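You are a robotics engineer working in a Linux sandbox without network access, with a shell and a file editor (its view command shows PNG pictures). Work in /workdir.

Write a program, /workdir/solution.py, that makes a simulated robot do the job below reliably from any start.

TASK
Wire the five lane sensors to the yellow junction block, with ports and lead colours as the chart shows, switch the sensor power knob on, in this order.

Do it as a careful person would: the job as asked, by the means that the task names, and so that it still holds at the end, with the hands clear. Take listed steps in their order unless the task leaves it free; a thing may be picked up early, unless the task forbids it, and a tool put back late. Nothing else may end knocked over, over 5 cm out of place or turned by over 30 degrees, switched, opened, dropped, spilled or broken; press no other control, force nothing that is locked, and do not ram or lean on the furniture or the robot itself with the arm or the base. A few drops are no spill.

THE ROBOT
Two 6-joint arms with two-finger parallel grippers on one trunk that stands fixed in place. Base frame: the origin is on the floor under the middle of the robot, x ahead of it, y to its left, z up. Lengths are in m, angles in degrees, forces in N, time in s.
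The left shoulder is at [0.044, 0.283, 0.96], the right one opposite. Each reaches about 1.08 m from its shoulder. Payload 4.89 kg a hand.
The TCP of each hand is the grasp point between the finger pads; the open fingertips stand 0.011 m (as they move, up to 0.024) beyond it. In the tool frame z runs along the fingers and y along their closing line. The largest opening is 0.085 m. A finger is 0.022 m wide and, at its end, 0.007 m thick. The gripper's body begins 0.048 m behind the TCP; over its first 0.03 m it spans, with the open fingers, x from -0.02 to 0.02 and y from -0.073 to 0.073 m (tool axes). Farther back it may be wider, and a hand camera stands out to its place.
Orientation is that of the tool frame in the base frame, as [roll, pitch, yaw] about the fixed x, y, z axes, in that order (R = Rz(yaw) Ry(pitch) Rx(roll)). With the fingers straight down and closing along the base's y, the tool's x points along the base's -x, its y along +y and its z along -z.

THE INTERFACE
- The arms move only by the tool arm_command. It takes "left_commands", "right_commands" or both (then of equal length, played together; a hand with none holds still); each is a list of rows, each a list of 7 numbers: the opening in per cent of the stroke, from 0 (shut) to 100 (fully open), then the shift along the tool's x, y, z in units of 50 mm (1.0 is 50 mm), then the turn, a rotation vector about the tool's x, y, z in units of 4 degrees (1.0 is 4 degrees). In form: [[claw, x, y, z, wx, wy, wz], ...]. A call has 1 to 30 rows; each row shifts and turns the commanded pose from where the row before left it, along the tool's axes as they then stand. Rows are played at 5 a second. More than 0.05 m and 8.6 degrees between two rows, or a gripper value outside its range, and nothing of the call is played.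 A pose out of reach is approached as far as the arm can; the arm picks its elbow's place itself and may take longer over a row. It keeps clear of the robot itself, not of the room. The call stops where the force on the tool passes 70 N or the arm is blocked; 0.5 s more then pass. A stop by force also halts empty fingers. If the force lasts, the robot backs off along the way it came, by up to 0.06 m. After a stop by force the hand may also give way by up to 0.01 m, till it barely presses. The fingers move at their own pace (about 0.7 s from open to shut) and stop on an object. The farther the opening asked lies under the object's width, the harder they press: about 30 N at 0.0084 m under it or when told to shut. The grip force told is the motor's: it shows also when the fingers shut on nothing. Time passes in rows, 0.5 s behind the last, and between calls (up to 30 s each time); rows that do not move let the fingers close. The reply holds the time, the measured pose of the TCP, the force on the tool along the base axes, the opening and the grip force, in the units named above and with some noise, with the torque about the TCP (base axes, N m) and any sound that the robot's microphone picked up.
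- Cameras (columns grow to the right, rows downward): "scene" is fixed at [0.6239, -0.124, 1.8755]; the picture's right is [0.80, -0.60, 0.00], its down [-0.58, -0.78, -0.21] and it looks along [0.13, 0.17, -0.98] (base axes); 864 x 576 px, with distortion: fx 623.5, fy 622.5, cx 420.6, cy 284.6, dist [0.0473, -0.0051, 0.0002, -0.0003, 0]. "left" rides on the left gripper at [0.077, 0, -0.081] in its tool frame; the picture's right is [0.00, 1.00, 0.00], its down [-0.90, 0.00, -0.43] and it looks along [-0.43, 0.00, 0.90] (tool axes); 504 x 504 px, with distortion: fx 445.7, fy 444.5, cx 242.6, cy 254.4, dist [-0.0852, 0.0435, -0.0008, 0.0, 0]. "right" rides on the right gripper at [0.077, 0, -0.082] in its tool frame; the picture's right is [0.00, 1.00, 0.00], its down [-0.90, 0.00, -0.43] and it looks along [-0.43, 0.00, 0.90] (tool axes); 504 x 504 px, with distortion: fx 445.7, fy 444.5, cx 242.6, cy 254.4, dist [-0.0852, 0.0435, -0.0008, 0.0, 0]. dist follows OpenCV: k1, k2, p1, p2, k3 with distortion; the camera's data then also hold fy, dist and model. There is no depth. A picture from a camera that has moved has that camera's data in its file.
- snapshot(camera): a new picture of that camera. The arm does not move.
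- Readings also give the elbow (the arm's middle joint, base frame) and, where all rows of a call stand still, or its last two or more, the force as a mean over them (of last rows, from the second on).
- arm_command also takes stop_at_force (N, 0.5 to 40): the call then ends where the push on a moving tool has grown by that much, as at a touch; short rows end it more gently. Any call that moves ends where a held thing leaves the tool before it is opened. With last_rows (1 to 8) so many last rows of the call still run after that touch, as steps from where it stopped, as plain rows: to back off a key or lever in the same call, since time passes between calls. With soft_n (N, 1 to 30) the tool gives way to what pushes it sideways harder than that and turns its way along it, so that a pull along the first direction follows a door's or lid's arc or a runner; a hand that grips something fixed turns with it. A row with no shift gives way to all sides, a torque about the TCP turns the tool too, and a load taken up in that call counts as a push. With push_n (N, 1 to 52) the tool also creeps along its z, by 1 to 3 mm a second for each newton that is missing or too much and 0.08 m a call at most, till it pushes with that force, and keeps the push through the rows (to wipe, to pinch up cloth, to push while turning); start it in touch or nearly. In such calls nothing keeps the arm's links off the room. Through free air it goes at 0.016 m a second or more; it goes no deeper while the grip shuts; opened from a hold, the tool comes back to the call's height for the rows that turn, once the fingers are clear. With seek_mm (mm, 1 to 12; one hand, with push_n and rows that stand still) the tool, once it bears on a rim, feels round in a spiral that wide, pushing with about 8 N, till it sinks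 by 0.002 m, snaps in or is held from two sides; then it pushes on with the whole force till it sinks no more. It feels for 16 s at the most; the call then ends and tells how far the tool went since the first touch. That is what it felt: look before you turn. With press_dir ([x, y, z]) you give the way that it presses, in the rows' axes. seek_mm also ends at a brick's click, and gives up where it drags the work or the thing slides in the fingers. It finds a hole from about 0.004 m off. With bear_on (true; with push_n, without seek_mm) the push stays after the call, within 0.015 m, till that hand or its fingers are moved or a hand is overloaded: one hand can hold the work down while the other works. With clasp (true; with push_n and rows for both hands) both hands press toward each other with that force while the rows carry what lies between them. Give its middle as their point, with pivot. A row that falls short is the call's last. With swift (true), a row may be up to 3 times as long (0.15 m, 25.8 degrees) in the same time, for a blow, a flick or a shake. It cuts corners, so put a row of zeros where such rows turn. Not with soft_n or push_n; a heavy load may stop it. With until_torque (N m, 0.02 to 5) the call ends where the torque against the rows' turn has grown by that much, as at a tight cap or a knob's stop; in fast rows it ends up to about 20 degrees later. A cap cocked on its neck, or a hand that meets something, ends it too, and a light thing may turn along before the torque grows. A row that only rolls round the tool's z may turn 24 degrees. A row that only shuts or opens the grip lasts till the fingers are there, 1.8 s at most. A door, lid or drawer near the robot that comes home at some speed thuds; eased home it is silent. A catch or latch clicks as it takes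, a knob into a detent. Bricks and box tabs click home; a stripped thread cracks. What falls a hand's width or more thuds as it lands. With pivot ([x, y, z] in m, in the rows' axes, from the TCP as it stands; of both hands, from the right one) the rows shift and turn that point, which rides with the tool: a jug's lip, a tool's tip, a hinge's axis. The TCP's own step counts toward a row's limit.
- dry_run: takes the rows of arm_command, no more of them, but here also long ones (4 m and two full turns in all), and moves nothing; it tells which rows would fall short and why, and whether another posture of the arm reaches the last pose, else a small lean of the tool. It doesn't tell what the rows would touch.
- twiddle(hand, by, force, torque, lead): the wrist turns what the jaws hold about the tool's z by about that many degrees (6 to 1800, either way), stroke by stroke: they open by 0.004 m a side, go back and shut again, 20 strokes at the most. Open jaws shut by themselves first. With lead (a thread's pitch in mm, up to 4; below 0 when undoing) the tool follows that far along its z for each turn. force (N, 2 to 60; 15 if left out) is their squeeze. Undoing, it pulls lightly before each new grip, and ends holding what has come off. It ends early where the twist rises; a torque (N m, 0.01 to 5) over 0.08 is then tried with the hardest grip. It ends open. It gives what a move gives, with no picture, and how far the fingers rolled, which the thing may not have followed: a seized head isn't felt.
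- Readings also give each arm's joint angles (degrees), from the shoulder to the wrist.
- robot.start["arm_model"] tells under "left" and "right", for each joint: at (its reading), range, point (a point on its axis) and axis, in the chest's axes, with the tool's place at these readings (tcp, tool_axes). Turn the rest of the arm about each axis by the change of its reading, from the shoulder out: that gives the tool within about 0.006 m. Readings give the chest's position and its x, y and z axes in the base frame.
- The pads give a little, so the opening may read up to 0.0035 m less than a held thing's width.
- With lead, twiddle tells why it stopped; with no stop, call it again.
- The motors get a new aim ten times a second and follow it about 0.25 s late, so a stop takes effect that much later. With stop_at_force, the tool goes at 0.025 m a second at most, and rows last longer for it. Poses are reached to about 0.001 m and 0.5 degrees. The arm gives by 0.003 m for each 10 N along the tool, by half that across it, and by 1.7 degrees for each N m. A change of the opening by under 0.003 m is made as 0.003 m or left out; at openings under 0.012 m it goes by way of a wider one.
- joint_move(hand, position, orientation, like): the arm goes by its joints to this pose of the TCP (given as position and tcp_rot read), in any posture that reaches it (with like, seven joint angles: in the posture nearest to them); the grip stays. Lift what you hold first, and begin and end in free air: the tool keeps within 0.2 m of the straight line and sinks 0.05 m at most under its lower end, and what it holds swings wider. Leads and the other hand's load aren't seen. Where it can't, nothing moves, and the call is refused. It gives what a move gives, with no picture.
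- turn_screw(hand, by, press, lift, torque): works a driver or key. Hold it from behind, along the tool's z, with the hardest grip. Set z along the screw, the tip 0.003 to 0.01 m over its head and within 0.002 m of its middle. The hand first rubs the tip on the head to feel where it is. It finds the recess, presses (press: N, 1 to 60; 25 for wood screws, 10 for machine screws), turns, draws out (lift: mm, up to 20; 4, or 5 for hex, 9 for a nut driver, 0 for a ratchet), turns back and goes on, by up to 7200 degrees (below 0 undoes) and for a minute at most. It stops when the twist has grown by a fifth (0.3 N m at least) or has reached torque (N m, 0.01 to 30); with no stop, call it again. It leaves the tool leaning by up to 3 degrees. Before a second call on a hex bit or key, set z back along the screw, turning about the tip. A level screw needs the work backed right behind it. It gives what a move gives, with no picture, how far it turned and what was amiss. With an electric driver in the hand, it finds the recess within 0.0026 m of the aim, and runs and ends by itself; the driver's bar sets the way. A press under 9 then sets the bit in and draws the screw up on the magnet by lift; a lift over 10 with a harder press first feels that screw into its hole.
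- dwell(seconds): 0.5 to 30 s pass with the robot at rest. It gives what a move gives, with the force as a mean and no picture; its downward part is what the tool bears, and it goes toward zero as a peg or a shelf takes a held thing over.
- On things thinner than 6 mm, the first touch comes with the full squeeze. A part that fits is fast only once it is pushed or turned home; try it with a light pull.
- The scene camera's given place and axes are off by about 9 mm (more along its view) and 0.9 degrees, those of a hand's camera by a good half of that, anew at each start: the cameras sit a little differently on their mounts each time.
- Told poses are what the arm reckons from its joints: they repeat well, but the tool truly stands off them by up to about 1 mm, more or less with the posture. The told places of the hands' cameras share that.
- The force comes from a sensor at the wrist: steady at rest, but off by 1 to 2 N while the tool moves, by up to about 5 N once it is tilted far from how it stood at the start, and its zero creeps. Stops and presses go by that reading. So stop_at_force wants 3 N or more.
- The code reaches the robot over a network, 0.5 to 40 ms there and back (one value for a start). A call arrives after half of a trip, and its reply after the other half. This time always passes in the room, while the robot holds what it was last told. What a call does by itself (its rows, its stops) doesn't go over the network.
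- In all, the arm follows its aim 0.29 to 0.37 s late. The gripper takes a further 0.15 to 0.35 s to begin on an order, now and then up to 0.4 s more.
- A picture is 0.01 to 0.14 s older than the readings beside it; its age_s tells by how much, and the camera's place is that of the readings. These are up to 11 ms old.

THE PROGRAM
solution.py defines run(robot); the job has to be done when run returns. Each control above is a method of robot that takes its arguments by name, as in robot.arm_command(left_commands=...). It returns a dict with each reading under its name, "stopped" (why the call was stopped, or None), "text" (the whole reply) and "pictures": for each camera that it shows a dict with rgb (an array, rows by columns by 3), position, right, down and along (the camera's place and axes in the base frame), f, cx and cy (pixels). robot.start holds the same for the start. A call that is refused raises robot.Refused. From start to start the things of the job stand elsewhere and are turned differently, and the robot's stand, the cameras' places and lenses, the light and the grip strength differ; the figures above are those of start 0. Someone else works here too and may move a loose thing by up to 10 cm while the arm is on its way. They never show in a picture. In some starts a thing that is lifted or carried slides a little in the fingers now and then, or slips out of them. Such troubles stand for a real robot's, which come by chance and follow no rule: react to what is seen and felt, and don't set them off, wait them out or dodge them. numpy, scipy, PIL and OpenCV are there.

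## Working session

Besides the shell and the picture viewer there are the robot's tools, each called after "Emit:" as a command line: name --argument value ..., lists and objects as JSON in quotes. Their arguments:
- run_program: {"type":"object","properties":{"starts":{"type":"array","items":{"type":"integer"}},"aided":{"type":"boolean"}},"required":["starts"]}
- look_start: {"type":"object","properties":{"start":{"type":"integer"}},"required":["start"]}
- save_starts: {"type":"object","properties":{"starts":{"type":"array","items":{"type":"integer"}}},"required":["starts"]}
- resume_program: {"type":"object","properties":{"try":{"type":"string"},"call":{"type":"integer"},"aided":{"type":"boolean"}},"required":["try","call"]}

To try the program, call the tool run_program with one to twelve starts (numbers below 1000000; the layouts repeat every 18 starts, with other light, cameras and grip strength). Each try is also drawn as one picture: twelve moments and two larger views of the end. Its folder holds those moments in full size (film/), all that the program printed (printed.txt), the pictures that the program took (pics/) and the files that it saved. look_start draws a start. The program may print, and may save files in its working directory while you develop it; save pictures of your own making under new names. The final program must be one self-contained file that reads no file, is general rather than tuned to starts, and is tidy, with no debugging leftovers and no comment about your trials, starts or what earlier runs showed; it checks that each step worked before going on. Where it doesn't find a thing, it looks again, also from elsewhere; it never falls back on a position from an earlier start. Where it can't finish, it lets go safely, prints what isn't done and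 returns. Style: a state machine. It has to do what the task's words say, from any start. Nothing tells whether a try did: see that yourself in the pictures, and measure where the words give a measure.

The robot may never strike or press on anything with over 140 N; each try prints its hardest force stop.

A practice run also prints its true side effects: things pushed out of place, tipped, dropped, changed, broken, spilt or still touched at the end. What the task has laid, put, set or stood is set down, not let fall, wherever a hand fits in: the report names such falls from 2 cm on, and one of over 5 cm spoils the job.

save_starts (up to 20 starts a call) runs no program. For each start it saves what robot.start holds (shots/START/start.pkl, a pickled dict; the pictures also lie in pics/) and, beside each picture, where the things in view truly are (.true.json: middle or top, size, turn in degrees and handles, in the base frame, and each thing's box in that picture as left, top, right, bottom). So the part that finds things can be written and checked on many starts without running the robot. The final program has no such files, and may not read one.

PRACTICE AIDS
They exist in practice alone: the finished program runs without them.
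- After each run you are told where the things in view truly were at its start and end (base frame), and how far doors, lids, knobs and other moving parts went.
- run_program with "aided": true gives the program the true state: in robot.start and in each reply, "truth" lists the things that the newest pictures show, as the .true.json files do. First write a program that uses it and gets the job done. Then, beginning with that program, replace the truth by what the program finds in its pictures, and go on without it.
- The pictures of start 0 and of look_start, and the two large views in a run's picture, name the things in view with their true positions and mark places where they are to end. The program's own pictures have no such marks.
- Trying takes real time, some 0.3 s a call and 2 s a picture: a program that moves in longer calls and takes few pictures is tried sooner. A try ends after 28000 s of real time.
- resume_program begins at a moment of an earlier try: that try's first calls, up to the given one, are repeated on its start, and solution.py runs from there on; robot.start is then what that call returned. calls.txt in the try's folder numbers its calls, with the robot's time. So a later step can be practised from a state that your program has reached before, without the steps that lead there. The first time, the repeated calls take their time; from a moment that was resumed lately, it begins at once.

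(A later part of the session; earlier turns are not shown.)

View /workdir/dev/o.png

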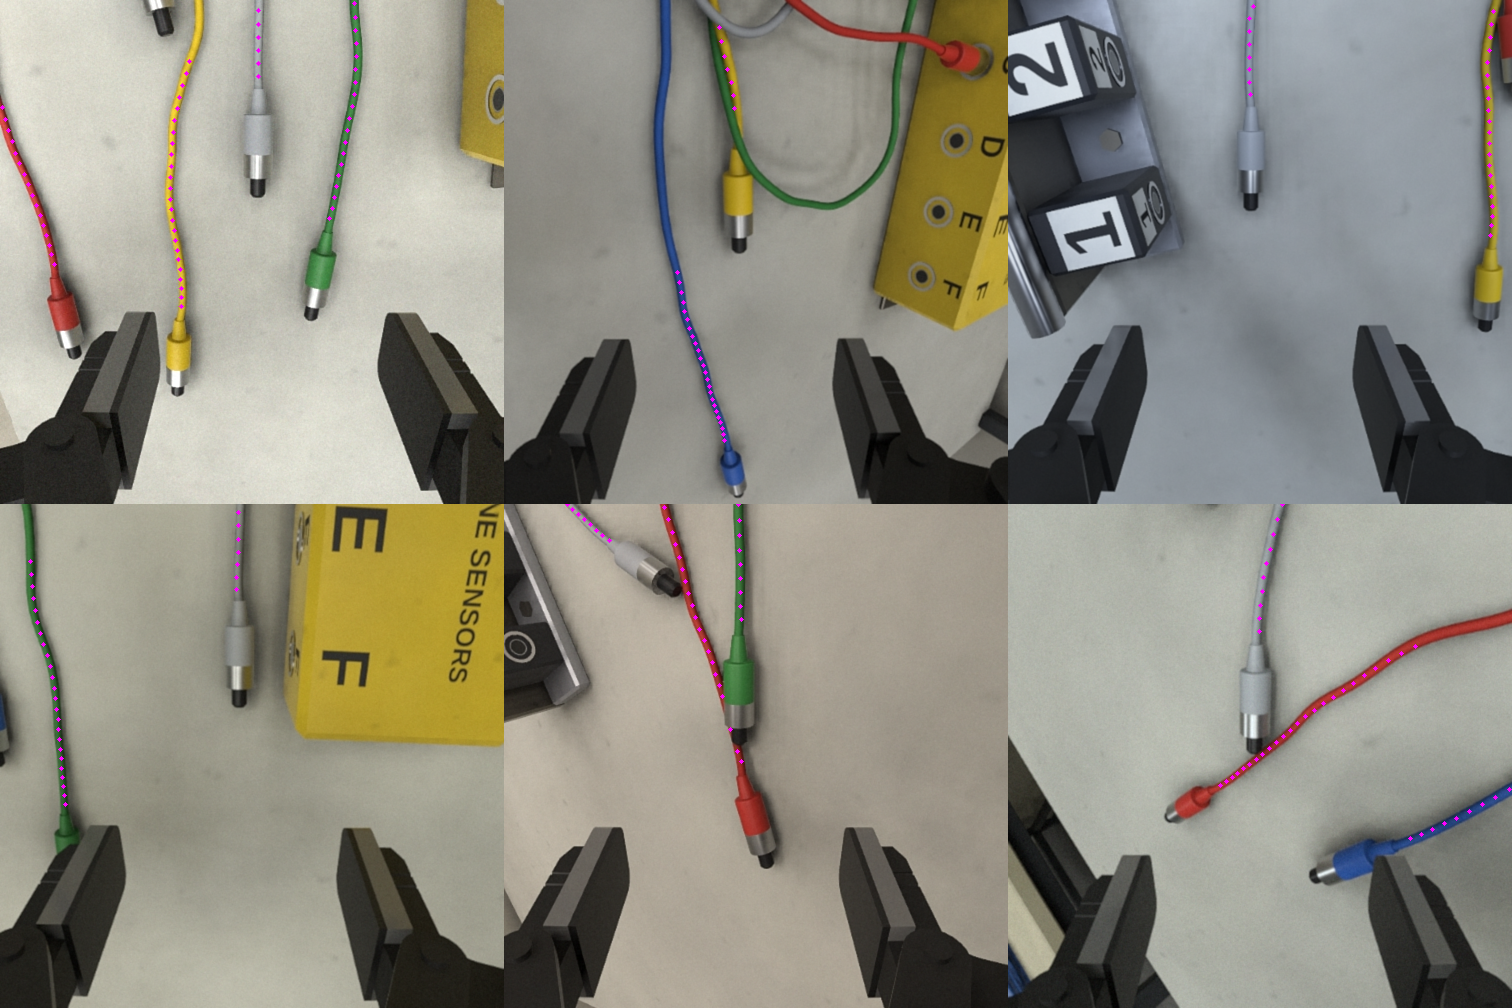

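Emit:
resume_program --try "029_start471113" --call 271

```text
start 471113: the program ran to its end; ended at 927 s after 178 calls; force stops 0; side effects: none; picture: runs/030_start471113/film.png
truly, at the start (base frame, m): yellow lead middle [0.744, 0.003, 0.744]; yellow plug middle [0.831, 0.325, 0.747], turned -33.0 degrees; yellow plug middle [0.701, -0.333, 0.747], turned 16.0 degrees; red lead middle [0.641, 0.055, 0.743]; red plug middle [0.646, 0.41, 0.747], turned 3.0 degrees; red plug middle [0.637, -0.299, 0.747], turned 2.0 degrees; blue lead middle [0.822, 0.222, 0.743]; blue plug middle [0.808, 0.564, 0.747], turned -178.0 degrees; blue plug middle [0.842, -0.119, 0.747], turned 5.0 degrees; green lead middle [0.793, 0.145, 0.743]; green plug middle [0.748, 0.493, 0.747], turned -178.0 degrees; green plug middle [0.841, -0.204, 0.747], turned -178.0 degrees; grey lead middle [0.787, 0.134, 0.744]; grey plug middle [0.798, 0.476, 0.747], turned -2.0 degrees; grey plug middle [0.779, -0.208, 0.747], turned 176.0 degrees; sensor power knob middle [0.918, -0.075, 0.829], turned to 0.0 degrees (shut 0.0, open 90.0)
truly, at the end (base frame, m): yellow lead middle [0.731, 0.09, 0.756]; yellow plug middle [0.853, 0.35, 0.78], turned -89.0 degrees; yellow plug middle [0.853, -0.147, 0.78], turned 92.0 degrees; red lead middle [0.712, 0.184, 0.755]; red plug middle [0.853, 0.415, 0.78], turned -78.0 degrees; red plug middle [0.853, -0.051, 0.78], turned 96.0 degrees; blue lead middle [0.725, 0.038, 0.756]; blue plug middle [0.853, 0.22, 0.78], turned -99.0 degrees; blue plug middle [0.853, -0.195, 0.78], turned -91.0 degrees; green lead middle [0.789, 0.103, 0.756]; green plug middle [0.853, 0.156, 0.78], turned 81.0 degrees; green plug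 middle [0.853, -0.003, 0.78], turned -90.0 degrees; grey lead middle [0.746, 0.091, 0.75]; grey plug middle [0.853, 0.286, 0.779], turned 64.0 degrees; grey plug middle [0.853, 0.045, 0.78], turned -99.0 degrees; sensor power knob middle [0.918, -0.075, 0.829], turned to 90.0 degrees (shut 0.0, open 90.0)
truly, parts that move: sensor power knob turns from 0 (shut) to 90 (open) degrees: 0 at the start, 0 to 90 on the way, 90 at the end
All five sensors are wired and the power is on.
```

```bash
cd /workdir && python dev/seq.py 030; grep -v "pic p\|option" runs/030_start471113/log.txt | cut -c1-190 | head -130
```

```text
030_start471113 927 END cpu 31 |  2:.DRAW.LEAD!g!d(g3.1)(g3.1)!g 2:.DRAW(g32.0)!g 2:.DRAW.LEAD(g3.1)(g3.1)!g SEARCH 2:p!g!d SEARCH 2:.DRAW.LEAD!g!d SEARCH 2:p!g!d SEARCH 2:.DRAW.LEAD(g6.6)(g6.6) 2:pcis VERIFY K K
596 == SURVEY  call 0
596   loose depth 0.305 ['2:yel [848 316] y55 s0.86']  []
596 == CHOOSE  call 2
596 == EXAMINE yellow 2 h0 call 2
600   above <yellow [851.9 319.9 747.7] y55 p0 s0.90> 
600   pinch plan 2 inf None 
600 == DRAW_PLUG yellow 2 h1 call 4
600   shoulder plan inf None
600 == DRAW_LEAD yellow 2 h1 call 4
603   lead plan 9.6 ([815.1 268.2 742.7] y58 l12 r0)
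609     ! left   ([815.2 267.6 746.5] y58 l12 r-0) F [-0.3, 0.1, 2.8] gap 0.016 None stopped in row 3 (left hand): the force on the tool changed by as much as was asked; the commanded pose n
609     go failed left ([815.2 267.6 746.5] y58 l12 r-0) -> ([815.1 268.2 742.7] y58 l12 r0) {'step': 0.003, 'guard': 4.0}
609   descend False [ 0.1 -0.6  3.8] [-0.3, 0.1, 2.8]
611     grip 0.0 gap 0.0031 f 24.7 [-0.8, 0.2, 2.0]
612     grip 0.0 gap 0.0031 f 24.5 [-0.8, 0.1, 1.8]
612   clearing ([814.8 267.6 746.6] y58 l12 r-0) -> ([754.8 287.6 746.6] y58 l12 r-0)
615     ! left   ([802.6 272.1 764.7] y58 l12 r-0) F [-0.3, -0.1, 0.7] gap 0.0031 None stopped in row 9 (left hand): the force on the tool changed by as much as was asked; the commanded pose
615     go failed left ([802.6 272.1 764.7] y58 l12 r-0) -> ([754.8 287.6 748.6] y58 l12 r-0) {'step': 0.005, 'guard': 5.0}
619 == SURVEY  call 14
622   loose depth 0.305 ['2:yel [844 316] y53 s0.86']  []
622 == CHOOSE  call 17
622 == EXAMINE yellow 2 h1 call 17
627   above <yellow [846.9 320.6 747.7] y50 p-0 s0.91> 
627   pinch plan 2 inf None 
627 == DRAW_PLUG yellow 2 h2 call 19
627   shoulder plan 14.9 ([845.2 323.7 747.2] y-40 l36 r-0)
637   descend True [0.2 0.2 0.4] [0.0, 2.3, -0.4]
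640     grip 0.0235 gap 0.032 f 17.8 [0.3, 2.5, -1.1]
640   clearing ([845.5 324.1 747.7] y-40 l36 r-0) -> ([785.5 264.1 747.7] y-40 l36 r-0)
644     ! left   ([808.7 287.  765.4] y-40 l36 r-0) F [-0.8, 2.8, -1.7] gap 0.032 None stopped in row 17 (left hand): the force on the tool changed by as much as was asked; the commanded pos
644     go failed left ([808.7 287.  765.4] y-40 l36 r-0) -> ([785.5 264.1 749.7] y-40 l36 r-0) {'step': 0.005, 'guard': 5.0}
648 == SURVEY  call 27
652   loose depth 0.305 ['2:yel [840 253] y28 s0.84']  []
652 == CHOOSE  call 30
652 == EXAMINE yellow 2 h2 call 30
656   above <yellow [844.  255.6 747.7] y26 p-0 s0.91> 
656   pinch plan 2 inf None 
656 == DRAW_PLUG yellow 2 h3 call 32
656   shoulder plan inf None
656 == DRAW_LEAD yellow 2 h3 call 32
658   lead plan 9.4 ([757.5 207.  742.7] y35 l12 r0)
665   descend True [-0.1  0.4 -0.2] [-0.3, 0.3, 0.3]
667     grip 0.0 gap 0.0031 f 25.0 [-0.2, -0.1, 0.3]
668     grip 0.0 gap 0.0031 f 24.3 [0.1, 0.5, 0.4]
668   clearing ([758.  206.9 742.4] y35 l12 r-0) -> ([738.  266.9 742.4] y60 l12 r-0)
672     ! left   ([744.5 247.9 761.7] y53 l12 r-0) F [0.1, -0.5, 0.4] gap 0.0031 None stopped in row 15 (left hand): the force on the tool changed by as much as was asked; the commanded pose
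672     go failed left ([744.5 247.9 761.7] y53 l12 r-0) -> ([738.  266.9 744.4] y60 l12 r-0) {'step': 0.005, 'guard': 5.0}
676 == SURVEY  call 42
679   loose depth 0.305 ['2:yel [833 265] y36 s0.52']  []
679 == SEARCH  call 45
682   loose depth 0.305 ['2:yel [833 265] y36 s0.52']  []
685   loose depth 0.305 ['2:yel [840 274] y19 s0.90']  []
690 == CHOOSE  call 50
690 == EXAMINE yellow 2 h2 call 50
694   above <yellow [843.1 274.  747.7] y19 p-0 s0.65> 
694   pinch plan 2 167.4 ([837.3 271.9 745.7] y19 l32 r0) along -23.7 depth 1.7 y 0.0 lean 32 crowd 164
698   raised <yellow [844.  274.1 747.7] y19 p-0 s0.61> 
698   pinch plan 2 24.1 ([837.4 271.8 746.9] y19 l32 r0) along -24.5 depth 0.7 y -0.0 lean 32 crowd 17
698 == PINCH yellow 2 h2 call 54
702   raised <yellow [843.5 274.3 749.3] y19 p-7 s0.65> 
702   pinch plan 2 31.2 ([837.  271.7 749.3] y19 l25 r-14) along -24.5 depth 0.7 y 0.1 lean 32 crowd 23
706     ! left   ([820.8 273.7 778. ] y19 l25 r-14) F [-0.5, 2.1, -0.6] gap 0.0215 None stopped in row 6 (left hand): the force on the tool changed by as much as was asked; the commanded pos
706     go failed left ([820.8 273.7 778. ] y19 l25 r-14) -> ([833.1 272.2 756.3] y19 l25 r-14) {'step': 0.005, 'guard': 4.0, 'tolerance': 0.0015}
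706   descend False [-16.2   2.   28.7] [-0.5, 2.1, -0.6]
709 == SURVEY  call 60
713   loose depth 0.305 ['2:yel [832 266] y34 s0.55']  []
713 == SEARCH  call 63
716   loose depth 0.305 ['2:yel [832 266] y34 s0.55']  []
719   loose depth 0.305 ['2:yel [840 274] y23 s0.89']  []
724 == CHOOSE  call 68
724 == EXAMINE yellow 2 h4 call 68
728   above <yellow [843.4 274.6 747.7] y23 p0 s0.64> 
728   pinch plan 2 153.4 ([837.7 272.2 745.7] y23 l32 r0) along -23.7 depth 1.7 y -0.0 lean 32 crowd 150
732   raised <yellow [843.7 275.1 747.7] y26 p-1 s0.55> 
732   pinch plan 2 12.4 ([838.1 272.4 745.8] y26 l31 r0) along -23.7 depth 1.7 y -0.0 lean 32 crowd 9
732 == DRAW_PLUG yellow 2 h5 call 72
732   shoulder plan inf None
732 == DRAW_LEAD yellow 2 h5 call 72
735   lead plan 1.2 ([813.2 261.5 742.7] y17 l-12 r0)
740     ! left   ([818.6 263.3 768.8] y17 l-12 r0) F [0.0, -0.5, 2.1] gap 0.0164 None stopped in row 7 (left hand): the force on the tool changed by as much as was asked; the commanded pose 
740     go failed left ([818.6 263.3 768.8] y17 l-12 r0) -> ([814.8 261.9 750.5] y17 l-12 r0) {'step': 0.005, 'guard': 4.0, 'tolerance': 0.0015}
740   descend False [ 5.4  1.8 26.1] [0.0, -0.5, 2.1]
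744 == SURVEY  call 78
747   loose depth 0.305 ['2:yel [836 271] y30 s0.56']  []
747 == SEARCH  call 81
750   loose depth 0.305 ['2:yel [836 271] y30 s0.56']  []
754   loose depth 0.305 ['2:yel [840 275] y22 s0.90']  []
758 == CHOOSE  call 86
758 == EXAMINE yellow 2 h2 call 86
762   above <yellow [843.3 275.4 747.7] y22 p-0 s0.64> 
762   pinch plan 2 107.4 ([837.6 273.  745.7] y22 l32 r0) along -23.7 depth 1.7 y -0.0 lean 32 crowd 104
766   raised <yellow [844.  275.7 747.7] y23 p-0 s0.58> 
766   pinch plan 2 12.1 ([837.6 273.  746.9] y23 l32 r0) along -24.5 depth 0.7 y 0.0 lean 32 crowd 5
766 == PINCH yellow 2 h2 call 90
770   raised <yellow [844.1 276.1 747.8] y23 p-0 s0.60> 
770   pinch plan 2 13.1 ([837.7 273.4 746.9] y23 l32 r0) along -24.5 depth 0.7 y -0.0 lean 32 crowd 6
774     ! left   ([823.2 267.3 771.4] y23 l32 r0) F [-0.8, 1.1, -0.5] gap 0.0211 None stopped in row 7 (left hand): the force on the tool changed by as much as was asked; the commanded pose 
774     go failed left ([823.2 267.3 771.4] y23 l32 r0) -> ([833.8 271.7 753.7] y23 l32 r0) {'step': 0.005, 'guard': 4.0, 'tolerance': 0.0015}
774   descend False [-14.5  -6.1  24.4] [-0.8, 1.1, -0.5]
777 == SURVEY  call 96
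780   loose depth 0.305 ['2:yel [834 270] y15 s0.53']  []
780 == SEARCH  call 99
784   loose depth 0.305 ['2:yel [834 270] y15 s0.53']  []
787   loose depth 0.305 ['2:yel [839 275] y23 s0.90']  []
791 == CHOOSE  call 104
791 == EXAMINE yellow 2 h4 call 104
795   above <yellow [842.6 276.2 747.7] y22 p0 s0.63> 
795   pinch plan 2 111.4 ([836.9 273.8 745.7] y22 l32 r0) along -23.7 depth 1.7 y 0.0 lean 32 crowd 108
799   raised <yellow [843.  276.9 747.7] y25 p-0 s0.57> 
799   pinch plan 2 9.4 ([837.4 274.3 745.7] y25 l32 r0) along -23.7 depth 1.7 y 0.0 lean 32 crowd 6
799 == DRAW_PLUG yellow 2 h5 call 108
799   shoulder plan inf None
799 == DRAW_LEAD yellow 2 h5 call 108
802   lead plan 0.2 ([812.5 263.2 741. ] y19 l0 r0)
809   descend True [ 0.5 -0.   0.4] [0.5, -0.3, 1.7]
811     grip 0.0 gap 0.0066 f 24.8 [-0.1, 0.6, 1.0]
812     grip 0.0 gap 0.0066 f 24.3 [-0.1, 0.4, 1.4]
812   clearing ([812.9 263.1 741.1] y19 l-0 r-0) -> ([772.9 243.1 741.1] y44 l-0 r-0)
820 == SURVEY  call 118
824   loose depth 0.305 ['2:yel [800 256] y39 s0.77']  []
824 == CHOOSE  call 121
824 == EXAMINE yellow 2 h0 call 121
828   above <yellow [804.  259.9 747.7] y36 p-0 s0.91> 
828   pinch plan 2 21.2 ([803.7 260.3 744.2] y36 l-0 r8) along -17.5 depth 3.6 y 0.0 lean -0 crowd 19
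832   raised <yellow [803.9 259.7 749.2] y36 p-5 s0.91> 
832   pinch plan 2 6.0 ([803.7 260.4 744.3] y36 l3 r8) along -16.8 depth 4.9 y 0.0 lean 8 crowd 5
832 == PINCH yellow 2 h0 call 125
836   raised <yellow [804.7 259.9 747.8] y36 p-1 s0.87> 
836   pinch plan 2 4.5 ([802.2 258.1 742.9] y36 l-1 r0) along -20.5 depth 5.0 y 0.0 lean -0 crowd 4
841   descend True [-0.3  0.6  1.2] [0.9, -1.1, 3.7]
```

```bash
cd /workdir; ls; ls dev/src; wc -l dev/src/*; cat dev/build.sh; ls runs 2>/dev/null | tail -20
```

```text
__pycache__
dev
pics
runs
shots
solution.py
start0
10_base.py
20_view.py
30_chart.py
40_sight.py
50_arm.py
60_plan.py
70_job.py
90_dev.py
  234 dev/src/10_base.py
  204 dev/src/20_view.py
   90 dev/src/30_chart.py
  247 dev/src/40_sight.py
  109 dev/src/50_arm.py
  169 dev/src/60_plan.py
  633 dev/src/70_job.py
   87 dev/src/90_dev.py
 1773 total
#!/bin/sh
cd /workdir/dev; cat src/[1-8]*.py > sol.py
if [ "$1" = dev ]; then cat sol.py src/90_dev.py > ../solution.py; fi
if [ "$1" = final ]; then cp sol.py ../solution.py; fi
024_start2026
024_start2027
025_start2025
026_start2022
027_start2021
028_start2017
029_start120451
029_start250009
029_start31337
029_start333340
029_start471113
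029_start48210
029_start590002
029_start65003
029_start684217
029_start77777
029_start803456
029_start999983
030_start471113
fake471113
```

```bash
cd /workdir; cat dev/src/70_job*
```

```text
# ---------------------------------------------------------------------------------- the job

class State(Enum):
    LOCATE = auto()
    READ_CHART = auto()
    SURVEY = auto()
    SEARCH = auto()
    CHOOSE = auto()
    EXAMINE = auto()
    PINCH = auto()
    CARRY = auto()
    INSERT = auto()
    INSPECT = auto()
    LAY_DOWN = auto()
    DRAW_PLUG = auto()
    DRAW_LEAD = auto()
    RESEAT = auto()
    VERIFY = auto()
    SWITCH_ON = auto()
    GIVE_UP = auto()
    PARK = auto()
    DONE = auto()


class Job:
    """The state machine. Each state is a method that returns the next state."""

    def __init__(self, robot):
        self.state = State.LOCATE
        self.link = Link(robot)
        self.left, self.right = Arm(self.link, "left"), Arm(self.link, "right")
        self.bench = None
        self.ends = []
        self.seated, self.proven = set(), set()
        self.loose = {}
        self.sights = []
        self.tries = Counter()
        self.hindered = Counter()
        self.dead_ends = defaultdict(list)
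        self.vain_searches = 0
        self.end = self.around = self.hand = self.held = None
        self.powered = False
        self.trouble = None

    def run(self):
        while self.state is not State.DONE:
            self.tries[self.state] += 1
            try:
                self.state = getattr(self, self.state.name.lower())()
            except self.link.robot.Refused as refusal:
                self.trouble = f"the robot refused a call: {refusal}"
                self.state = {State.GIVE_UP: State.PARK, State.PARK: State.DONE}.get(self.state, State.GIVE_UP)
        self.report()

    def report(self):
        if self.trouble:
            print(f"Stopped: {self.trouble}.")
        if not self.ends:
            print("Not done: no lead is plugged in.")
        for end in self.ends:
            if end not in self.seated:
                print(f"Not done: {end}.")
        print("All five sensors are wired and the power is on." if self.powered else "Not done: the power is not on.")

    def fail(self, trouble):
        self.trouble = trouble
        return State.GIVE_UP

    # ------------------------------------------------------------------------------ shared moves

    @property
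    def arm(self):
        return self.end.arm

    @property
    def open_ends(self):
        return [end for end in self.ends if end not in self.seated]

    @property
    def hardest_grip(self):
        """The greatest cost of a pinch that is worth trying; it grows while drawing clear fails."""
        return HARDEST_GRIP * (1 + len(self.dead_ends[self.end]))

    def far_end(self, end):
        return next(other for other in self.ends if other.colour == end.colour and other is not end)

    def other_plugs(self, end):
        loose = [plug for other, plug in self.loose.items() if other is not end]
        return [other.seated for other in self.seated] + loose

    def travel(self, arm, pose):
        """Take an empty hand to a pose, crossing over above the fixtures."""
        def lifted(low):
            return low.shifted(max(self.bench.height + TRAVEL_HEIGHT - low.point[2], 0.0) * UP)
        return arm.go(lifted(arm.pose), lifted(pose), pose)

    def back_off(self, arm, distance):
        arm.go(arm.pose.shifted(-distance * arm.pose.axes[:, 2]), step=0.015)

    def let_go(self, arm):
        arm.grip(max(arm.gap, 0.004) + 0.009)
        self.back_off(arm, 0.055)

    def stand_by(self, arm):
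        """Take a hand to where it is out of the way and overlooks its half of the leads."""
        fixture, aside = (self.bench.rail, 0.13) if arm is self.left else (self.bench.block, -0.14)
        arm.opening = arm.opening if arm.pose.point[2] < self.bench.height + 0.04 else STROKE
        return self.travel(arm, Pose(fixture.to_base(np.array([-0.25, aside, 0.39])), fixture.yaw))

    def view(self, arm, target, distance, **attitude):
        """Look at a point, if the arm can get there without touching anything; else None."""
        pose = Pose.looking_at(target, distance, **attitude)
        points = pose.to_base(hand_points(arm.opening))
        clear = self.bench.distance(points).min() > 0.015 and points[:, 2].min() > self.bench.height + 0.06
        if clear and arm.reaches(pose) and self.travel(arm, pose):
            return arm.look(self.bench)
        return None

    def view_down(self, arm, target, yaw):
        """Look at a point from as steeply above it as the arm can; None if it can't at all."""
        tilts = sorted(itertools.product((-5.0, 6.0, 18.0, 30.0), (0.0, 12.0, -12.0, 25.0, -25.0)),
                       key=lambda tilt: np.hypot(tilt[0] + 5.0, tilt[1]))
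        facings = (float(np.clip(yaw, -135.0, 135.0)), self.bench.block.yaw)
        for facing, (lean, roll) in itertools.product(facings, tilts):
            sight = self.view(arm, target, 0.24, yaw=facing, lean=lean, roll=roll, above_middle=14.0)
            if sight is not None:
                return sight
        return None

    # ------------------------------------------------------------------------------ getting to know the bench

    def first_views(self):
        yield View(self.link.picture("scene"))
        for arm in (self.right, self.left):
            yield View(arm.picture()).hide_fingers(arm.pose, arm.gap)

    def locate(self):
        """Find the block and the sensor rail, and calibrate each hand's camera on one of them."""
        if self.tries[State.LOCATE] > 3:
            return self.fail("the junction block and the sensors weren't both found")
        for block in itertools.chain.from_iterable(map(block_candidates, self.first_views())):
            rail = Fixture(DIGITS, 0.065, RAIL_BOXES, block.middle + 0.36 * block.axes[:, 1], block.yaw)
            self.bench = Bench(block, rail)
            self.stand_by(self.left)
            block = self.measure(self.right, block, (0.0, 0.05, -0.05))
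            if block is None:
                continue
            self.bench = Bench(block, replace(rail, middle=block.middle + 0.36 * block.axes[:, 1], yaw=block.yaw))
            self.stand_by(self.right)
            rail = self.measure(self.left, self.bench.rail, (0.0, 0.08, -0.06, 0.16, 0.24))
            if rail is not None:
                self.bench = Bench(block, rail)
                return State.READ_CHART
        for arm, side in ((self.left, 1.0), (self.right, -1.0)):
            arm.go(replace(arm.pose.shifted([-0.04, 0.08 * side, 0.04]), lean=10.0 * self.tries[State.LOCATE]))
        return State.LOCATE

    def measure(self, arm, guess, offsets):
        """The fixture placed by its rings, seen from several sides, or None."""
        for offset in offsets:
            moved = replace(guess, middle=guess.middle + offset * guess.axes[:, 1])
            self.travel(arm, Pose.looking_at(moved.middle, 0.32, moved.yaw, 15.0))
            pictures = [arm.picture()]
            fixture = match_rings(View(pictures[0]), moved)
            if fixture is None:
                continue
            for yaw, lean, distance, aside in CALIBRATION_VIEWS:
                arm.go(Pose.looking_at(fixture.middle + aside * fixture.axes[:, 1], distance, fixture.yaw + yaw, lean))
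                pictures.append(arm.picture())
            mount = np.zeros(6)
            for _ in range(2):
                sightings = [sight_rings(View(picture, mount), fixture) for picture in pictures]
                fixture, mount, error = adjust(fixture, [seen for seen in sightings if len(seen[1])], mount)
            if error < 0.6 and sum(len(seen[1]) > 1 for seen in sightings) >= 4:
                arm.mount = mount
                return fixture
        return None

    def chart_pictures(self):
        self.stand_by(self.left)
        yield self.link.picture("scene")
        block = self.bench.block
        for arm, (aside, yaw) in zip(itertools.cycle((self.right, self.left)), CHART_VIEWS):
            target = block.to_base(np.array([0.25, aside, 0.15]))
            self.travel(arm, Pose.looking_at(target, 0.55, block.yaw + yaw, 30.0, above_middle=5.0))
            yield arm.picture()
            self.stand_by(arm)

    def read_chart(self):
        for picture in self.chart_pictures():
            chart = read_chart(picture["rgb"])
            if chart:
                for colour, (sensor, port) in chart.items():
                    self.ends.append(End(colour, self.bench.rail, sensor, self.left))
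                    self.ends.append(End(colour, self.bench.block, port, self.right))
                return State.SURVEY
        return self.fail("the chart couldn't be read")

    # ------------------------------------------------------------------------------ finding the next plug

    def survey(self):
        """Overlook the bench with both hands and note where the loose plugs lie."""
        if self.link.take_sound("pop"):
            self.proven.clear()
            return State.VERIFY
        if not self.open_ends:
            return State.VERIFY
        if self.tries[State.SURVEY] > 45:
            return self.fail("too many tries were needed")
        for arm in (self.left, self.right):
            if arm.pose.point[2] < self.bench.height + 0.37 or arm.pose.lean > 5.0:
                self.stand_by(arm)
        self.sights = [arm.look(self.bench) for arm in (self.left, self.right)]
        if self.tries[State.SURVEY] == 1:
            depths = [depth for depth in map(bench_depth, self.sights) if depth]
            self.bench = replace(self.bench, depth=min(depths, default=self.bench.depth))
        self.note_plugs()
        return State.CHOOSE if self.sure_of_a_plug() else State.SEARCH

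    def sure_of_a_plug(self):
        return any(plug.score > SURE_SCORE for plug in self.loose.values())

    def loose_plugs(self, sight, colour):
        seated = [end.seated.at(along) - sight.origin for end in self.seated if end.colour == colour
                  for along in (NUT_BACK, BODY_BACK, RELIEF_BACK)]
        return [plug for plug in find_plugs(sight, colour)
                if all(np.linalg.norm(np.cross(point, unit(plug.middle - sight.origin))) > 0.01 for point in seated)]

    def note_plugs(self):
        """Give each open end the loose plug of its colour that suits it best."""
        self.loose = {}
        for colour in COLOURS:
            ends, plugs = [end for end in self.open_ends if end.colour == colour], []
            found = [plug for sight in self.sights if ends for plug in self.loose_plugs(sight, colour)]
            for plug in sorted(found, key=lambda plug: -plug.score):
                if len(plugs) < len(ends) and all(np.linalg.norm(plug.middle - other.middle) > 0.04 for other in plugs):
                    plugs.append(plug)
            if plugs:
                ways = [[np.sum((plug.middle - end.fixture.middle) ** 2) for plug in plugs] for end in ends]
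                self.loose.update((ends[row], plugs[column]) for row, column in zip(*linear_sum_assignment(ways)))

    def search(self):
        """Look for missing plugs from nearer and from other sides."""
        for arm in dict.fromkeys(end.arm for end in self.open_ends):
            fixture, outwards = (self.bench.rail, 1.0) if arm is self.left else (self.bench.block, -1.0)
            for depth, aside, lean in SEARCH_VIEWS:
                target = fixture.to_base(np.array([-depth, outwards * aside, 0.0]))
                sight = self.view(arm, target, 0.33, yaw=fixture.yaw, lean=lean, above_middle=5.0)
                if sight is not None:
                    self.sights.append(sight)
                    self.note_plugs()
                    if self.sure_of_a_plug():
                        self.stand_by(arm)
                        return State.CHOOSE
            self.stand_by(arm)
        if self.loose:
            return State.CHOOSE
        self.vain_searches += 1
        return State.VERIFY if self.vain_searches < 3 else self.fail("a plug wasn't found")

    def spills(self, end):
        """Whether the lead may be pushed over the bench's edge unless its other end goes in first."""
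        other = self.far_end(end)
        if other not in self.loose:
            return False
        room, other_room = end.room(self.loose[other], self.bench), other.room(self.loose[end], self.bench)
        depth = np.mean([self.bench.in_front(self.loose[either].middle) for either in (end, other)])
        return depth > self.bench.depth / 2 and room < min(LEAD_LENGTH - 0.02, other_room - 0.06)

    def choose(self):
        """Take the plug that is easiest to grip and whose lead will be least in the way. The ports are
        filled from between the fixtures outwards, so that the leads don't wind round each other."""
        middle = (self.bench.block.middle + self.bench.rail.middle) / 2
        outer = {end: np.linalg.norm(end.seated.front - middle) for end in self.loose}

        def cost(end):
            effort, pose = plan_pinch(end, Surroundings(self.loose[end], self.sights, self.other_plugs(end)))
            covered = sum(end.covers(plug) for other, plug in self.loose.items() if other is not end)
            passed = sum(other.arm is end.arm and outer[other] < outer[end] for other in self.loose)
            setbacks = self.hindered[end] + len(self.dead_ends[end]) + 2.0 * (self.loose[end].score < SURE_SCORE)
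            if pose is None:
                return 15.0 * outer[end] + 1.5 * setbacks - 4.0
            return (15.0 * outer[end] + 2.0 * passed + 6.0 * covered + 12.0 * self.spills(end)
                    + min(effort, 15.0) / 5.0 + 3.0 * setbacks)

        self.end = min(self.loose, key=cost)
        self.tries[self.end] += 1
        return State.EXAMINE if self.tries[self.end] <= 12 else self.fail(f"{self.end} didn't succeed")

    def examine(self):
        """Look closely at the chosen plug and at what lies around it, and settle on a grip."""
        arm, end = self.arm, self.end
        plug, above = self.look_from_above(self.loose[end])
        if plug is None:
            self.hindered[end] += 1
            return State.SURVEY
        sights = [above]
        self.around = Surroundings(plug, sights, self.other_plugs(end))
        cost, self.hand = plan_pinch(end, self.around)
        if self.hand is not None and self.around.crowding(self.hand, PLUG_OPENING + 0.008):
            for roll in (38.0, -38.0):
                sight = self.view(arm, plug.middle, 0.22, yaw=arm.pose.yaw, lean=0.0, roll=roll, above_middle=10.0)
                sights += [sight] if sight else []
            plug = raise_plug(plug, above, sights) if len(sights) > 1 else plug
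            self.around = Surroundings(plug, sights, self.other_plugs(end))
            cost, self.hand = plan_pinch(end, self.around)
        if cost < self.hardest_grip and self.hindered[end] < 4:
            return State.PINCH
        self.hindered[end] += 1
        return State.DRAW_PLUG if self.hindered[end] > 1 or self.hand is None or len(self.loose) == 1 else State.SURVEY

    def look_from_above(self, plug):
        """The plug as a close look shows it, and that sight; the look follows a plug that has moved."""
< truncated lines 314-318 >
...ght else []
            if not found:
                break
            expected = plug.middle
            plug = max(found, key=lambda seen: seen.score - 2.0 * np.linalg.norm(seen.middle - expected))
            if np.linalg.norm(plug.middle - expected) < 0.035:
                self.loose[self.end] = plug
                return plug, sight
        return None, None

    # ------------------------------------------------------------------------------ plugging it in

    def hover(self, pose, opening):
        self.arm.opening = opening
        return self.travel(self.arm, pose.shifted(-HOVER * pose.axes[:, 2]))

    def descend(self, pose):
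        """Lower the open fingers to the pose; tell whether they got down."""
        self.arm.go(pose.shifted(-0.008 * pose.axes[:, 2]), step=0.005, guard=4.0, tolerance=0.0015)
        if np.linalg.norm(self.arm.pose.point - pose.point) < 0.011:
            self.arm.go(pose, step=0.003, guard=4.0)
        return np.linalg.norm(self.arm.pose.point - pose.point) < 0.0018

    def pinch(self):
        """Check the plug once more from just above it, then grip it."""
        arm, end = self.arm, self.end
        self.hover(self.hand, PLUG_OPENING)
        sights = [*self.around.sights, arm.look(self.bench)]
        plug = raise_plug(self.around.plug, sights[0], sights)
        if min(plug.score, fit_plug(plug, sights[-1:], FIXED).score) < LEAST_SCORE:
            self.hindered[end] += 1
            return State.SURVEY
        self.around = Surroundings(plug, sights, self.other_plugs(end))
        cost, self.hand = plan_pinch(end, self.around)
        if cost >= self.hardest_grip:
            self.hindered[end] += 1
            return State.SURVEY
        arm.go(self.hand.shifted(-HOVER * self.hand.axes[:, 2]), step=0.02)
        down = self.descend(self.hand)
        held = in_hand(plug, arm.pose)
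        if down or grip_of(held)[1] > 0.001:
            arm.grip(0.0)
            if self.holds_plug():
                held.front[1] = held.axis[1] = 0.0
                self.held = held
                return State.CARRY if self.firmly_held() else State.LAY_DOWN
        self.hindered[end] += 2
        arm.grip(PLUG_OPENING)
        self.back_off(arm, HOVER)
        return State.SURVEY

    def holds_plug(self):
        return 0.012 < self.arm.gap < 0.0162

    def firmly_held(self):
        """Whether the plug sits deep and straight enough between the pads to be pushed home."""
        along, depth, lean = grip_of(self.held)
        return depth > 0.0014 and -0.031 < along < -0.0145 and -6.0 < lean < 35.0

    def carrying_poses(self, goal):
        """From here to the goal: away from the fixtures, up, and across above the seated leads. The
        plug is turned last, so that it doesn't push the slack of its lead towards the bench's edge."""
        start = self.arm.pose

        def carried(pose, share):
            turned = replace(start.towards(goal, share), point=pose.point)
            middle = in_base(self.held, pose).middle
            outwards = max(CARRY_DISTANCE - self.bench.in_front(middle), 0.0) * self.bench.outwards
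            return turned.shifted(outwards + (self.bench.height + CARRY_HEIGHT - middle[2]) * UP)

        share = next((share for share in (0.0, 0.25, 0.5, 0.75) if self.arm.reaches(carried(goal, share))), 1.0)
        return [start.shifted(-0.012 * start.axes[:, 2]), carried(start, 0.0), carried(goal, share), carried(goal, 1.0)]

    def carry(self):
        seating = self.end.seating_pose(self.held)
        if seating is None:
            return State.LAY_DOWN
        arrived = self.arm.go(*self.carrying_poses(seating), step=0.005, guard=6.0)
        if not self.holds_plug():
            return self.release()
        if arrived:
            return State.INSERT
        self.hindered[self.end] += 1
        return State.LAY_DOWN

    def release(self):
        self.held = None
        self.let_go(self.arm)
        return State.SURVEY

    def push_home(self):
        """Push the held plug into its port: feel for the hole if the tip bears on the rim, and rock
        the plug if it sticks. Tell whether it snapped in."""
        arm, seated = self.arm, self.end.seated
        self.link.take_sound("snap")
        arm.push(seated.axis, 8.0)
        if (seated.front - in_base(self.held, arm.pose).front) @ seated.axis > TIP_END - 0.0012:
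            arm.push(seated.axis, 10.0, seek_mm=6.0)
        snapped = self.link.take_sound("snap")
        for way in ("straight", "rocking", "seeking", "rocking"):
            if snapped or not self.holds_plug():
                break
            pivot = (seated.front - arm.pose.tcp) @ arm.pose.axes
            options = {"straight": {}, "seeking": {"seek_mm": 4.0},
                       "rocking": {"rows": ROCKING, "pivot": pivot.tolist()}}
            arm.push(seated.axis, PUSH, **options[way])
            snapped = self.link.take_sound("snap")
        if self.holds_plug():
            arm.push(seated.axis, 2.0, STILL * 2)
        return snapped

    def insert(self):
        """Set the tip before the port and push the plug home; a plug that has sagged is tried higher."""
        arm, inwards = self.arm, self.end.seated.axis
        seating = self.end.seating_pose(self.held)
        for rise in (0.0, 0.005):
            before = seating.shifted(rise * UP - (TIP_END + 0.005) * inwards)
            arm.go(before.shifted(0.012 * UP - 0.008 * inwards), before, step=0.005, guard=6.0, tolerance=0.0015)
            if self.holds_plug() and np.linalg.norm(arm.pose.point - before.point) < 0.005 and self.push_home():
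                self.release()
                return State.INSPECT
            if self.holds_plug():
                arm.go(arm.pose.shifted(-0.015 * inwards), self.carrying_poses(seating)[-1], step=0.005, guard=15.0)
            if not self.holds_plug():
                self.release()
                return State.INSPECT
        self.hindered[self.end] += 1
        return State.LAY_DOWN

    def standing_out(self, end, sight):
        """How far the plug stands out of its port, or None if the sight doesn't show it there."""
        plug = fit_plug(replace(end.seated, front=end.seated.at(-0.002)), [sight], SOCKETED)
        return float((end.seated.front - plug.front) @ end.seated.axis) if plug.score > 0.4 else None

    def look_at_port(self, end):
        """The least that the plug stands out in looks from several sides, or None if none shows it."""
        distances = []
        for lean, roll in PORT_VIEWS:
            sight = self.view(end.arm, end.seated.middle, 0.24, yaw=end.fixture.yaw, lean=lean, roll=roll,
                              above_middle=12.0)
            distance = self.standing_out(end, sight) if sight else None
            if distance is not None:
                distances.append(distance)
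                if distance < HOME or len(distances) == 3:
                    break
        return min(distances, default=None)

    def hangs_loose(self, end):
        """Look at the port and note whether the end is seated; tell whether it wants another push."""
        distance = self.look_at_port(end)
        self.seated.discard(end)
        if distance is not None and (distance < HOME or end in self.proven):
            self.seated.add(end)
        return distance is not None and end not in self.seated

    def inspect(self):
        self.arm.opening = 0.06
        if self.hangs_loose(self.end):
            return State.RESEAT
        self.hindered[self.end] = 0
        return State.SURVEY

    def reseat(self):
        """Grip a plug that doesn't look home, try it with a light pull and push it in anew. It is
        proven if it bears the pull or snaps in."""
        arm, end = self.arm, self.end
        self.tries[end] += 1
        if self.tries[end] > 12:
            return self.fail(f"{end} doesn't go home")
        plug = fit_plug(end.seated, [arm.look(self.bench)], SOCKETED)
        for lean in (12.0, 22.0, 32.0):
            hand = Pose(np.zeros(3), end.fixture.yaw, lean)
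            held = in_hand(plug, hand.shifted(plug.at(-0.0215) + 0.005 * hand.axes[:, 2]))
            seating = end.seating_pose(held)
            if seating is not None:
                break
        else:
            return self.fail(f"{end} is out of reach")
        pose = seating.shifted(plug.front - end.seated.front)
        self.hover(pose, PLUG_OPENING + 0.003)
        if self.descend(pose):
            arm.grip(0.0)
            if self.holds_plug():
                self.hand, self.held = pose, held
                gave_way = arm.go(arm.pose.shifted(-0.006 * end.seated.axis), step=0.001, guard=LIGHT_PULL)
                popped = self.link.take_sound("pop")
                if self.push_home() or not (gave_way or popped):
                    self.proven.add(end)
        self.release()
        return State.INSPECT

    # ------------------------------------------------------------------------------ making room

    def clear_spot(self, plug, hand):
        end, far_end = self.end, self.far_end(self.end)
        anchor = (far_end.seated if far_end in self.seated else plug).at(RELIEF_BACK)
        around = Surroundings(plug, self.sights, self.other_plugs(end))
        waiting = [other for other in self.ends if other is not end]
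        return plan_clearing(end, around, hand, waiting, anchor, self.dead_ends[end])

    def lay_down(self):
        """Put the held plug on a clear spot near where it lay, to take it anew."""
        arm, bench = self.arm, self.bench
        pitch = np.degrees(np.arcsin(in_base(self.held, self.hand).axis[2]))
        level = replace(self.hand, lean=self.hand.lean - pitch, roll=0.0)
        low = level.shifted((bench.height + BODY_RADIUS - in_base(self.held, level).middle[2]) * UP)
        goal = self.clear_spot(in_base(self.held, low), low) or low
        if arm.go(*self.carrying_poses(goal), step=0.005, guard=6.0):
            arm.go(goal.shifted(0.001 * UP), step=0.005, guard=4.0)
        elif self.holds_plug():
            arm.go(replace(arm.pose, point=bench.on_top(arm.pose.point, 0.005)), step=0.005, guard=4.0)
        return self.release()

    def draw_plug(self):
        """Take a plug that the fingers can't get beside by its shoulders, and draw it clear."""
        _, hand = plan_shoulder_grip(self.arm, self.around)
        if hand is None or len(self.dead_ends[self.end]) % 3 == 2:
            return State.DRAW_LEAD
        return self.draw_clear(hand, SHOULDER_OPENING, -BODY_BACK)

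    def draw_lead(self):
        """Take the lead of a plug that is hemmed in, and draw the plug clear by that."""
        plug, sights = self.around.plug, self.around.sights
        behind = self.view_down(self.arm, plug.at(2 * RELIEF_BACK), plug.yaw)
        self.around = Surroundings(plug, [behind, *sights] if behind else sights, self.other_plugs(self.end))
        _, hand = plan_lead_grip(self.arm, self.around)
        return self.draw_clear(hand, LEAD_OPENING, 2 * CORD_RADIUS)

    def draw_clear(self, hand, opening, width):
        """Grip what has that width at the pose and draw it to a clear spot; note a way that fails."""
        arm, end, plug = self.arm, self.end, self.around.plug
        self.hindered[end] = min(self.hindered[end], 2)
        self.dead_ends[end].append(np.zeros(3))
        if hand is None:
            return State.SURVEY
        self.hover(hand, opening)
        self.descend(hand)
        if np.linalg.norm(arm.pose.point - hand.point) < 0.006:
            for squeeze in (0.005, 0.009):
                arm.grip(max(width - squeeze, 0.0))
            hand = arm.pose
            goal = self.clear_spot(plug, hand)
            if goal and abs(arm.gap - width) < 0.003:
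                self.dead_ends[end][-1] = unit(goal.point - hand.point)
                goal = goal.shifted((self.bench.height - min(plug.middle[2] - BODY_RADIUS, hand.point[2])) * UP)
                lift = DRAW_HEIGHT * UP
                if arm.go(hand.shifted(lift), goal.shifted(lift), goal.shifted(0.002 * UP), step=0.005, guard=5.0):
                    self.hindered[end] = 0
                    self.dead_ends[end].pop()
        return self.release()

    # ------------------------------------------------------------------------------ finishing

    def verify(self):
        """See that every plug that was put in is still home."""
        if self.tries[State.VERIFY] > 12:
            return self.fail("the plugs don't stay in")
        for arm in (self.left, self.right):
            self.stand_by(self.right if arm is self.left else self.left)
            for end in sorted(self.seated, key=lambda end: end.name):
                if end.arm is arm and self.hangs_loose(end):
                    self.end = end
                    return State.RESEAT
        return State.SURVEY if self.open_ends else State.SWITCH_ON

    def look_at_knob(self):
        """How far the knob's mark stands from ON, or None if no look shows it."""
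        arm, bench = self.right, self.bench
        arm.opening = 0.06
        for yaw, lean in KNOB_VIEWS:
            sight = self.view(arm, bench.knob, 0.2, yaw=bench.block.yaw + yaw, lean=lean, above_middle=5.0)
            pointer = knob_pointer(sight, bench) if sight else None
            if pointer is not None:
                return pointer
        return None

    def switch_on(self):
        """Turn the knob till its mark points to ON; a mark that doesn't show leaves the click to go by."""
        arm, bench = self.right, self.bench
        pointer = self.look_at_knob()
        clicked = self.link.take_sound("click")
        if clicked if pointer is None else abs(pointer) < (20.0 if clicked else 4.0):
            self.powered = True
            return State.PARK
        if self.tries[State.SWITCH_ON] > 4:
            return self.fail("the knob didn't go to ON")
        start = 90.0 if pointer is None or pointer > 75.0 else pointer
        for lean in (25.0, 30.0, 35.0, 40.0):
            point = bench.knob - (0.015 - (lean - 25.0) / 10000.0) * UP
            poses = [Pose(point, bench.block.yaw + angle, lean) for angle in (start, -2.0)]
            if all(arm.reaches(pose, 0.005) for pose in poses):
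                break
        arm.opening = 0.03
        self.travel(arm, poses[0].shifted(0.04 * UP))
        if arm.go(poses[0], step=0.005, guard=5.0, tolerance=0.0015):
            arm.grip(0.0)
            if 0.008 < arm.gap < 0.016:
                arm.go(poses[1], step=0.002)
        arm.grip(0.03)
        arm.go(arm.pose.shifted(0.04 * UP), step=0.015)
        return State.SWITCH_ON

    def give_up(self):
        if self.held is not None:
            self.lay_down()
        return State.PARK

    def park(self):
        for arm in (self.left, self.right):
            if self.bench is not None:
                self.stand_by(arm)
        return State.DONE


def run(robot):
    Job(robot).run()
```

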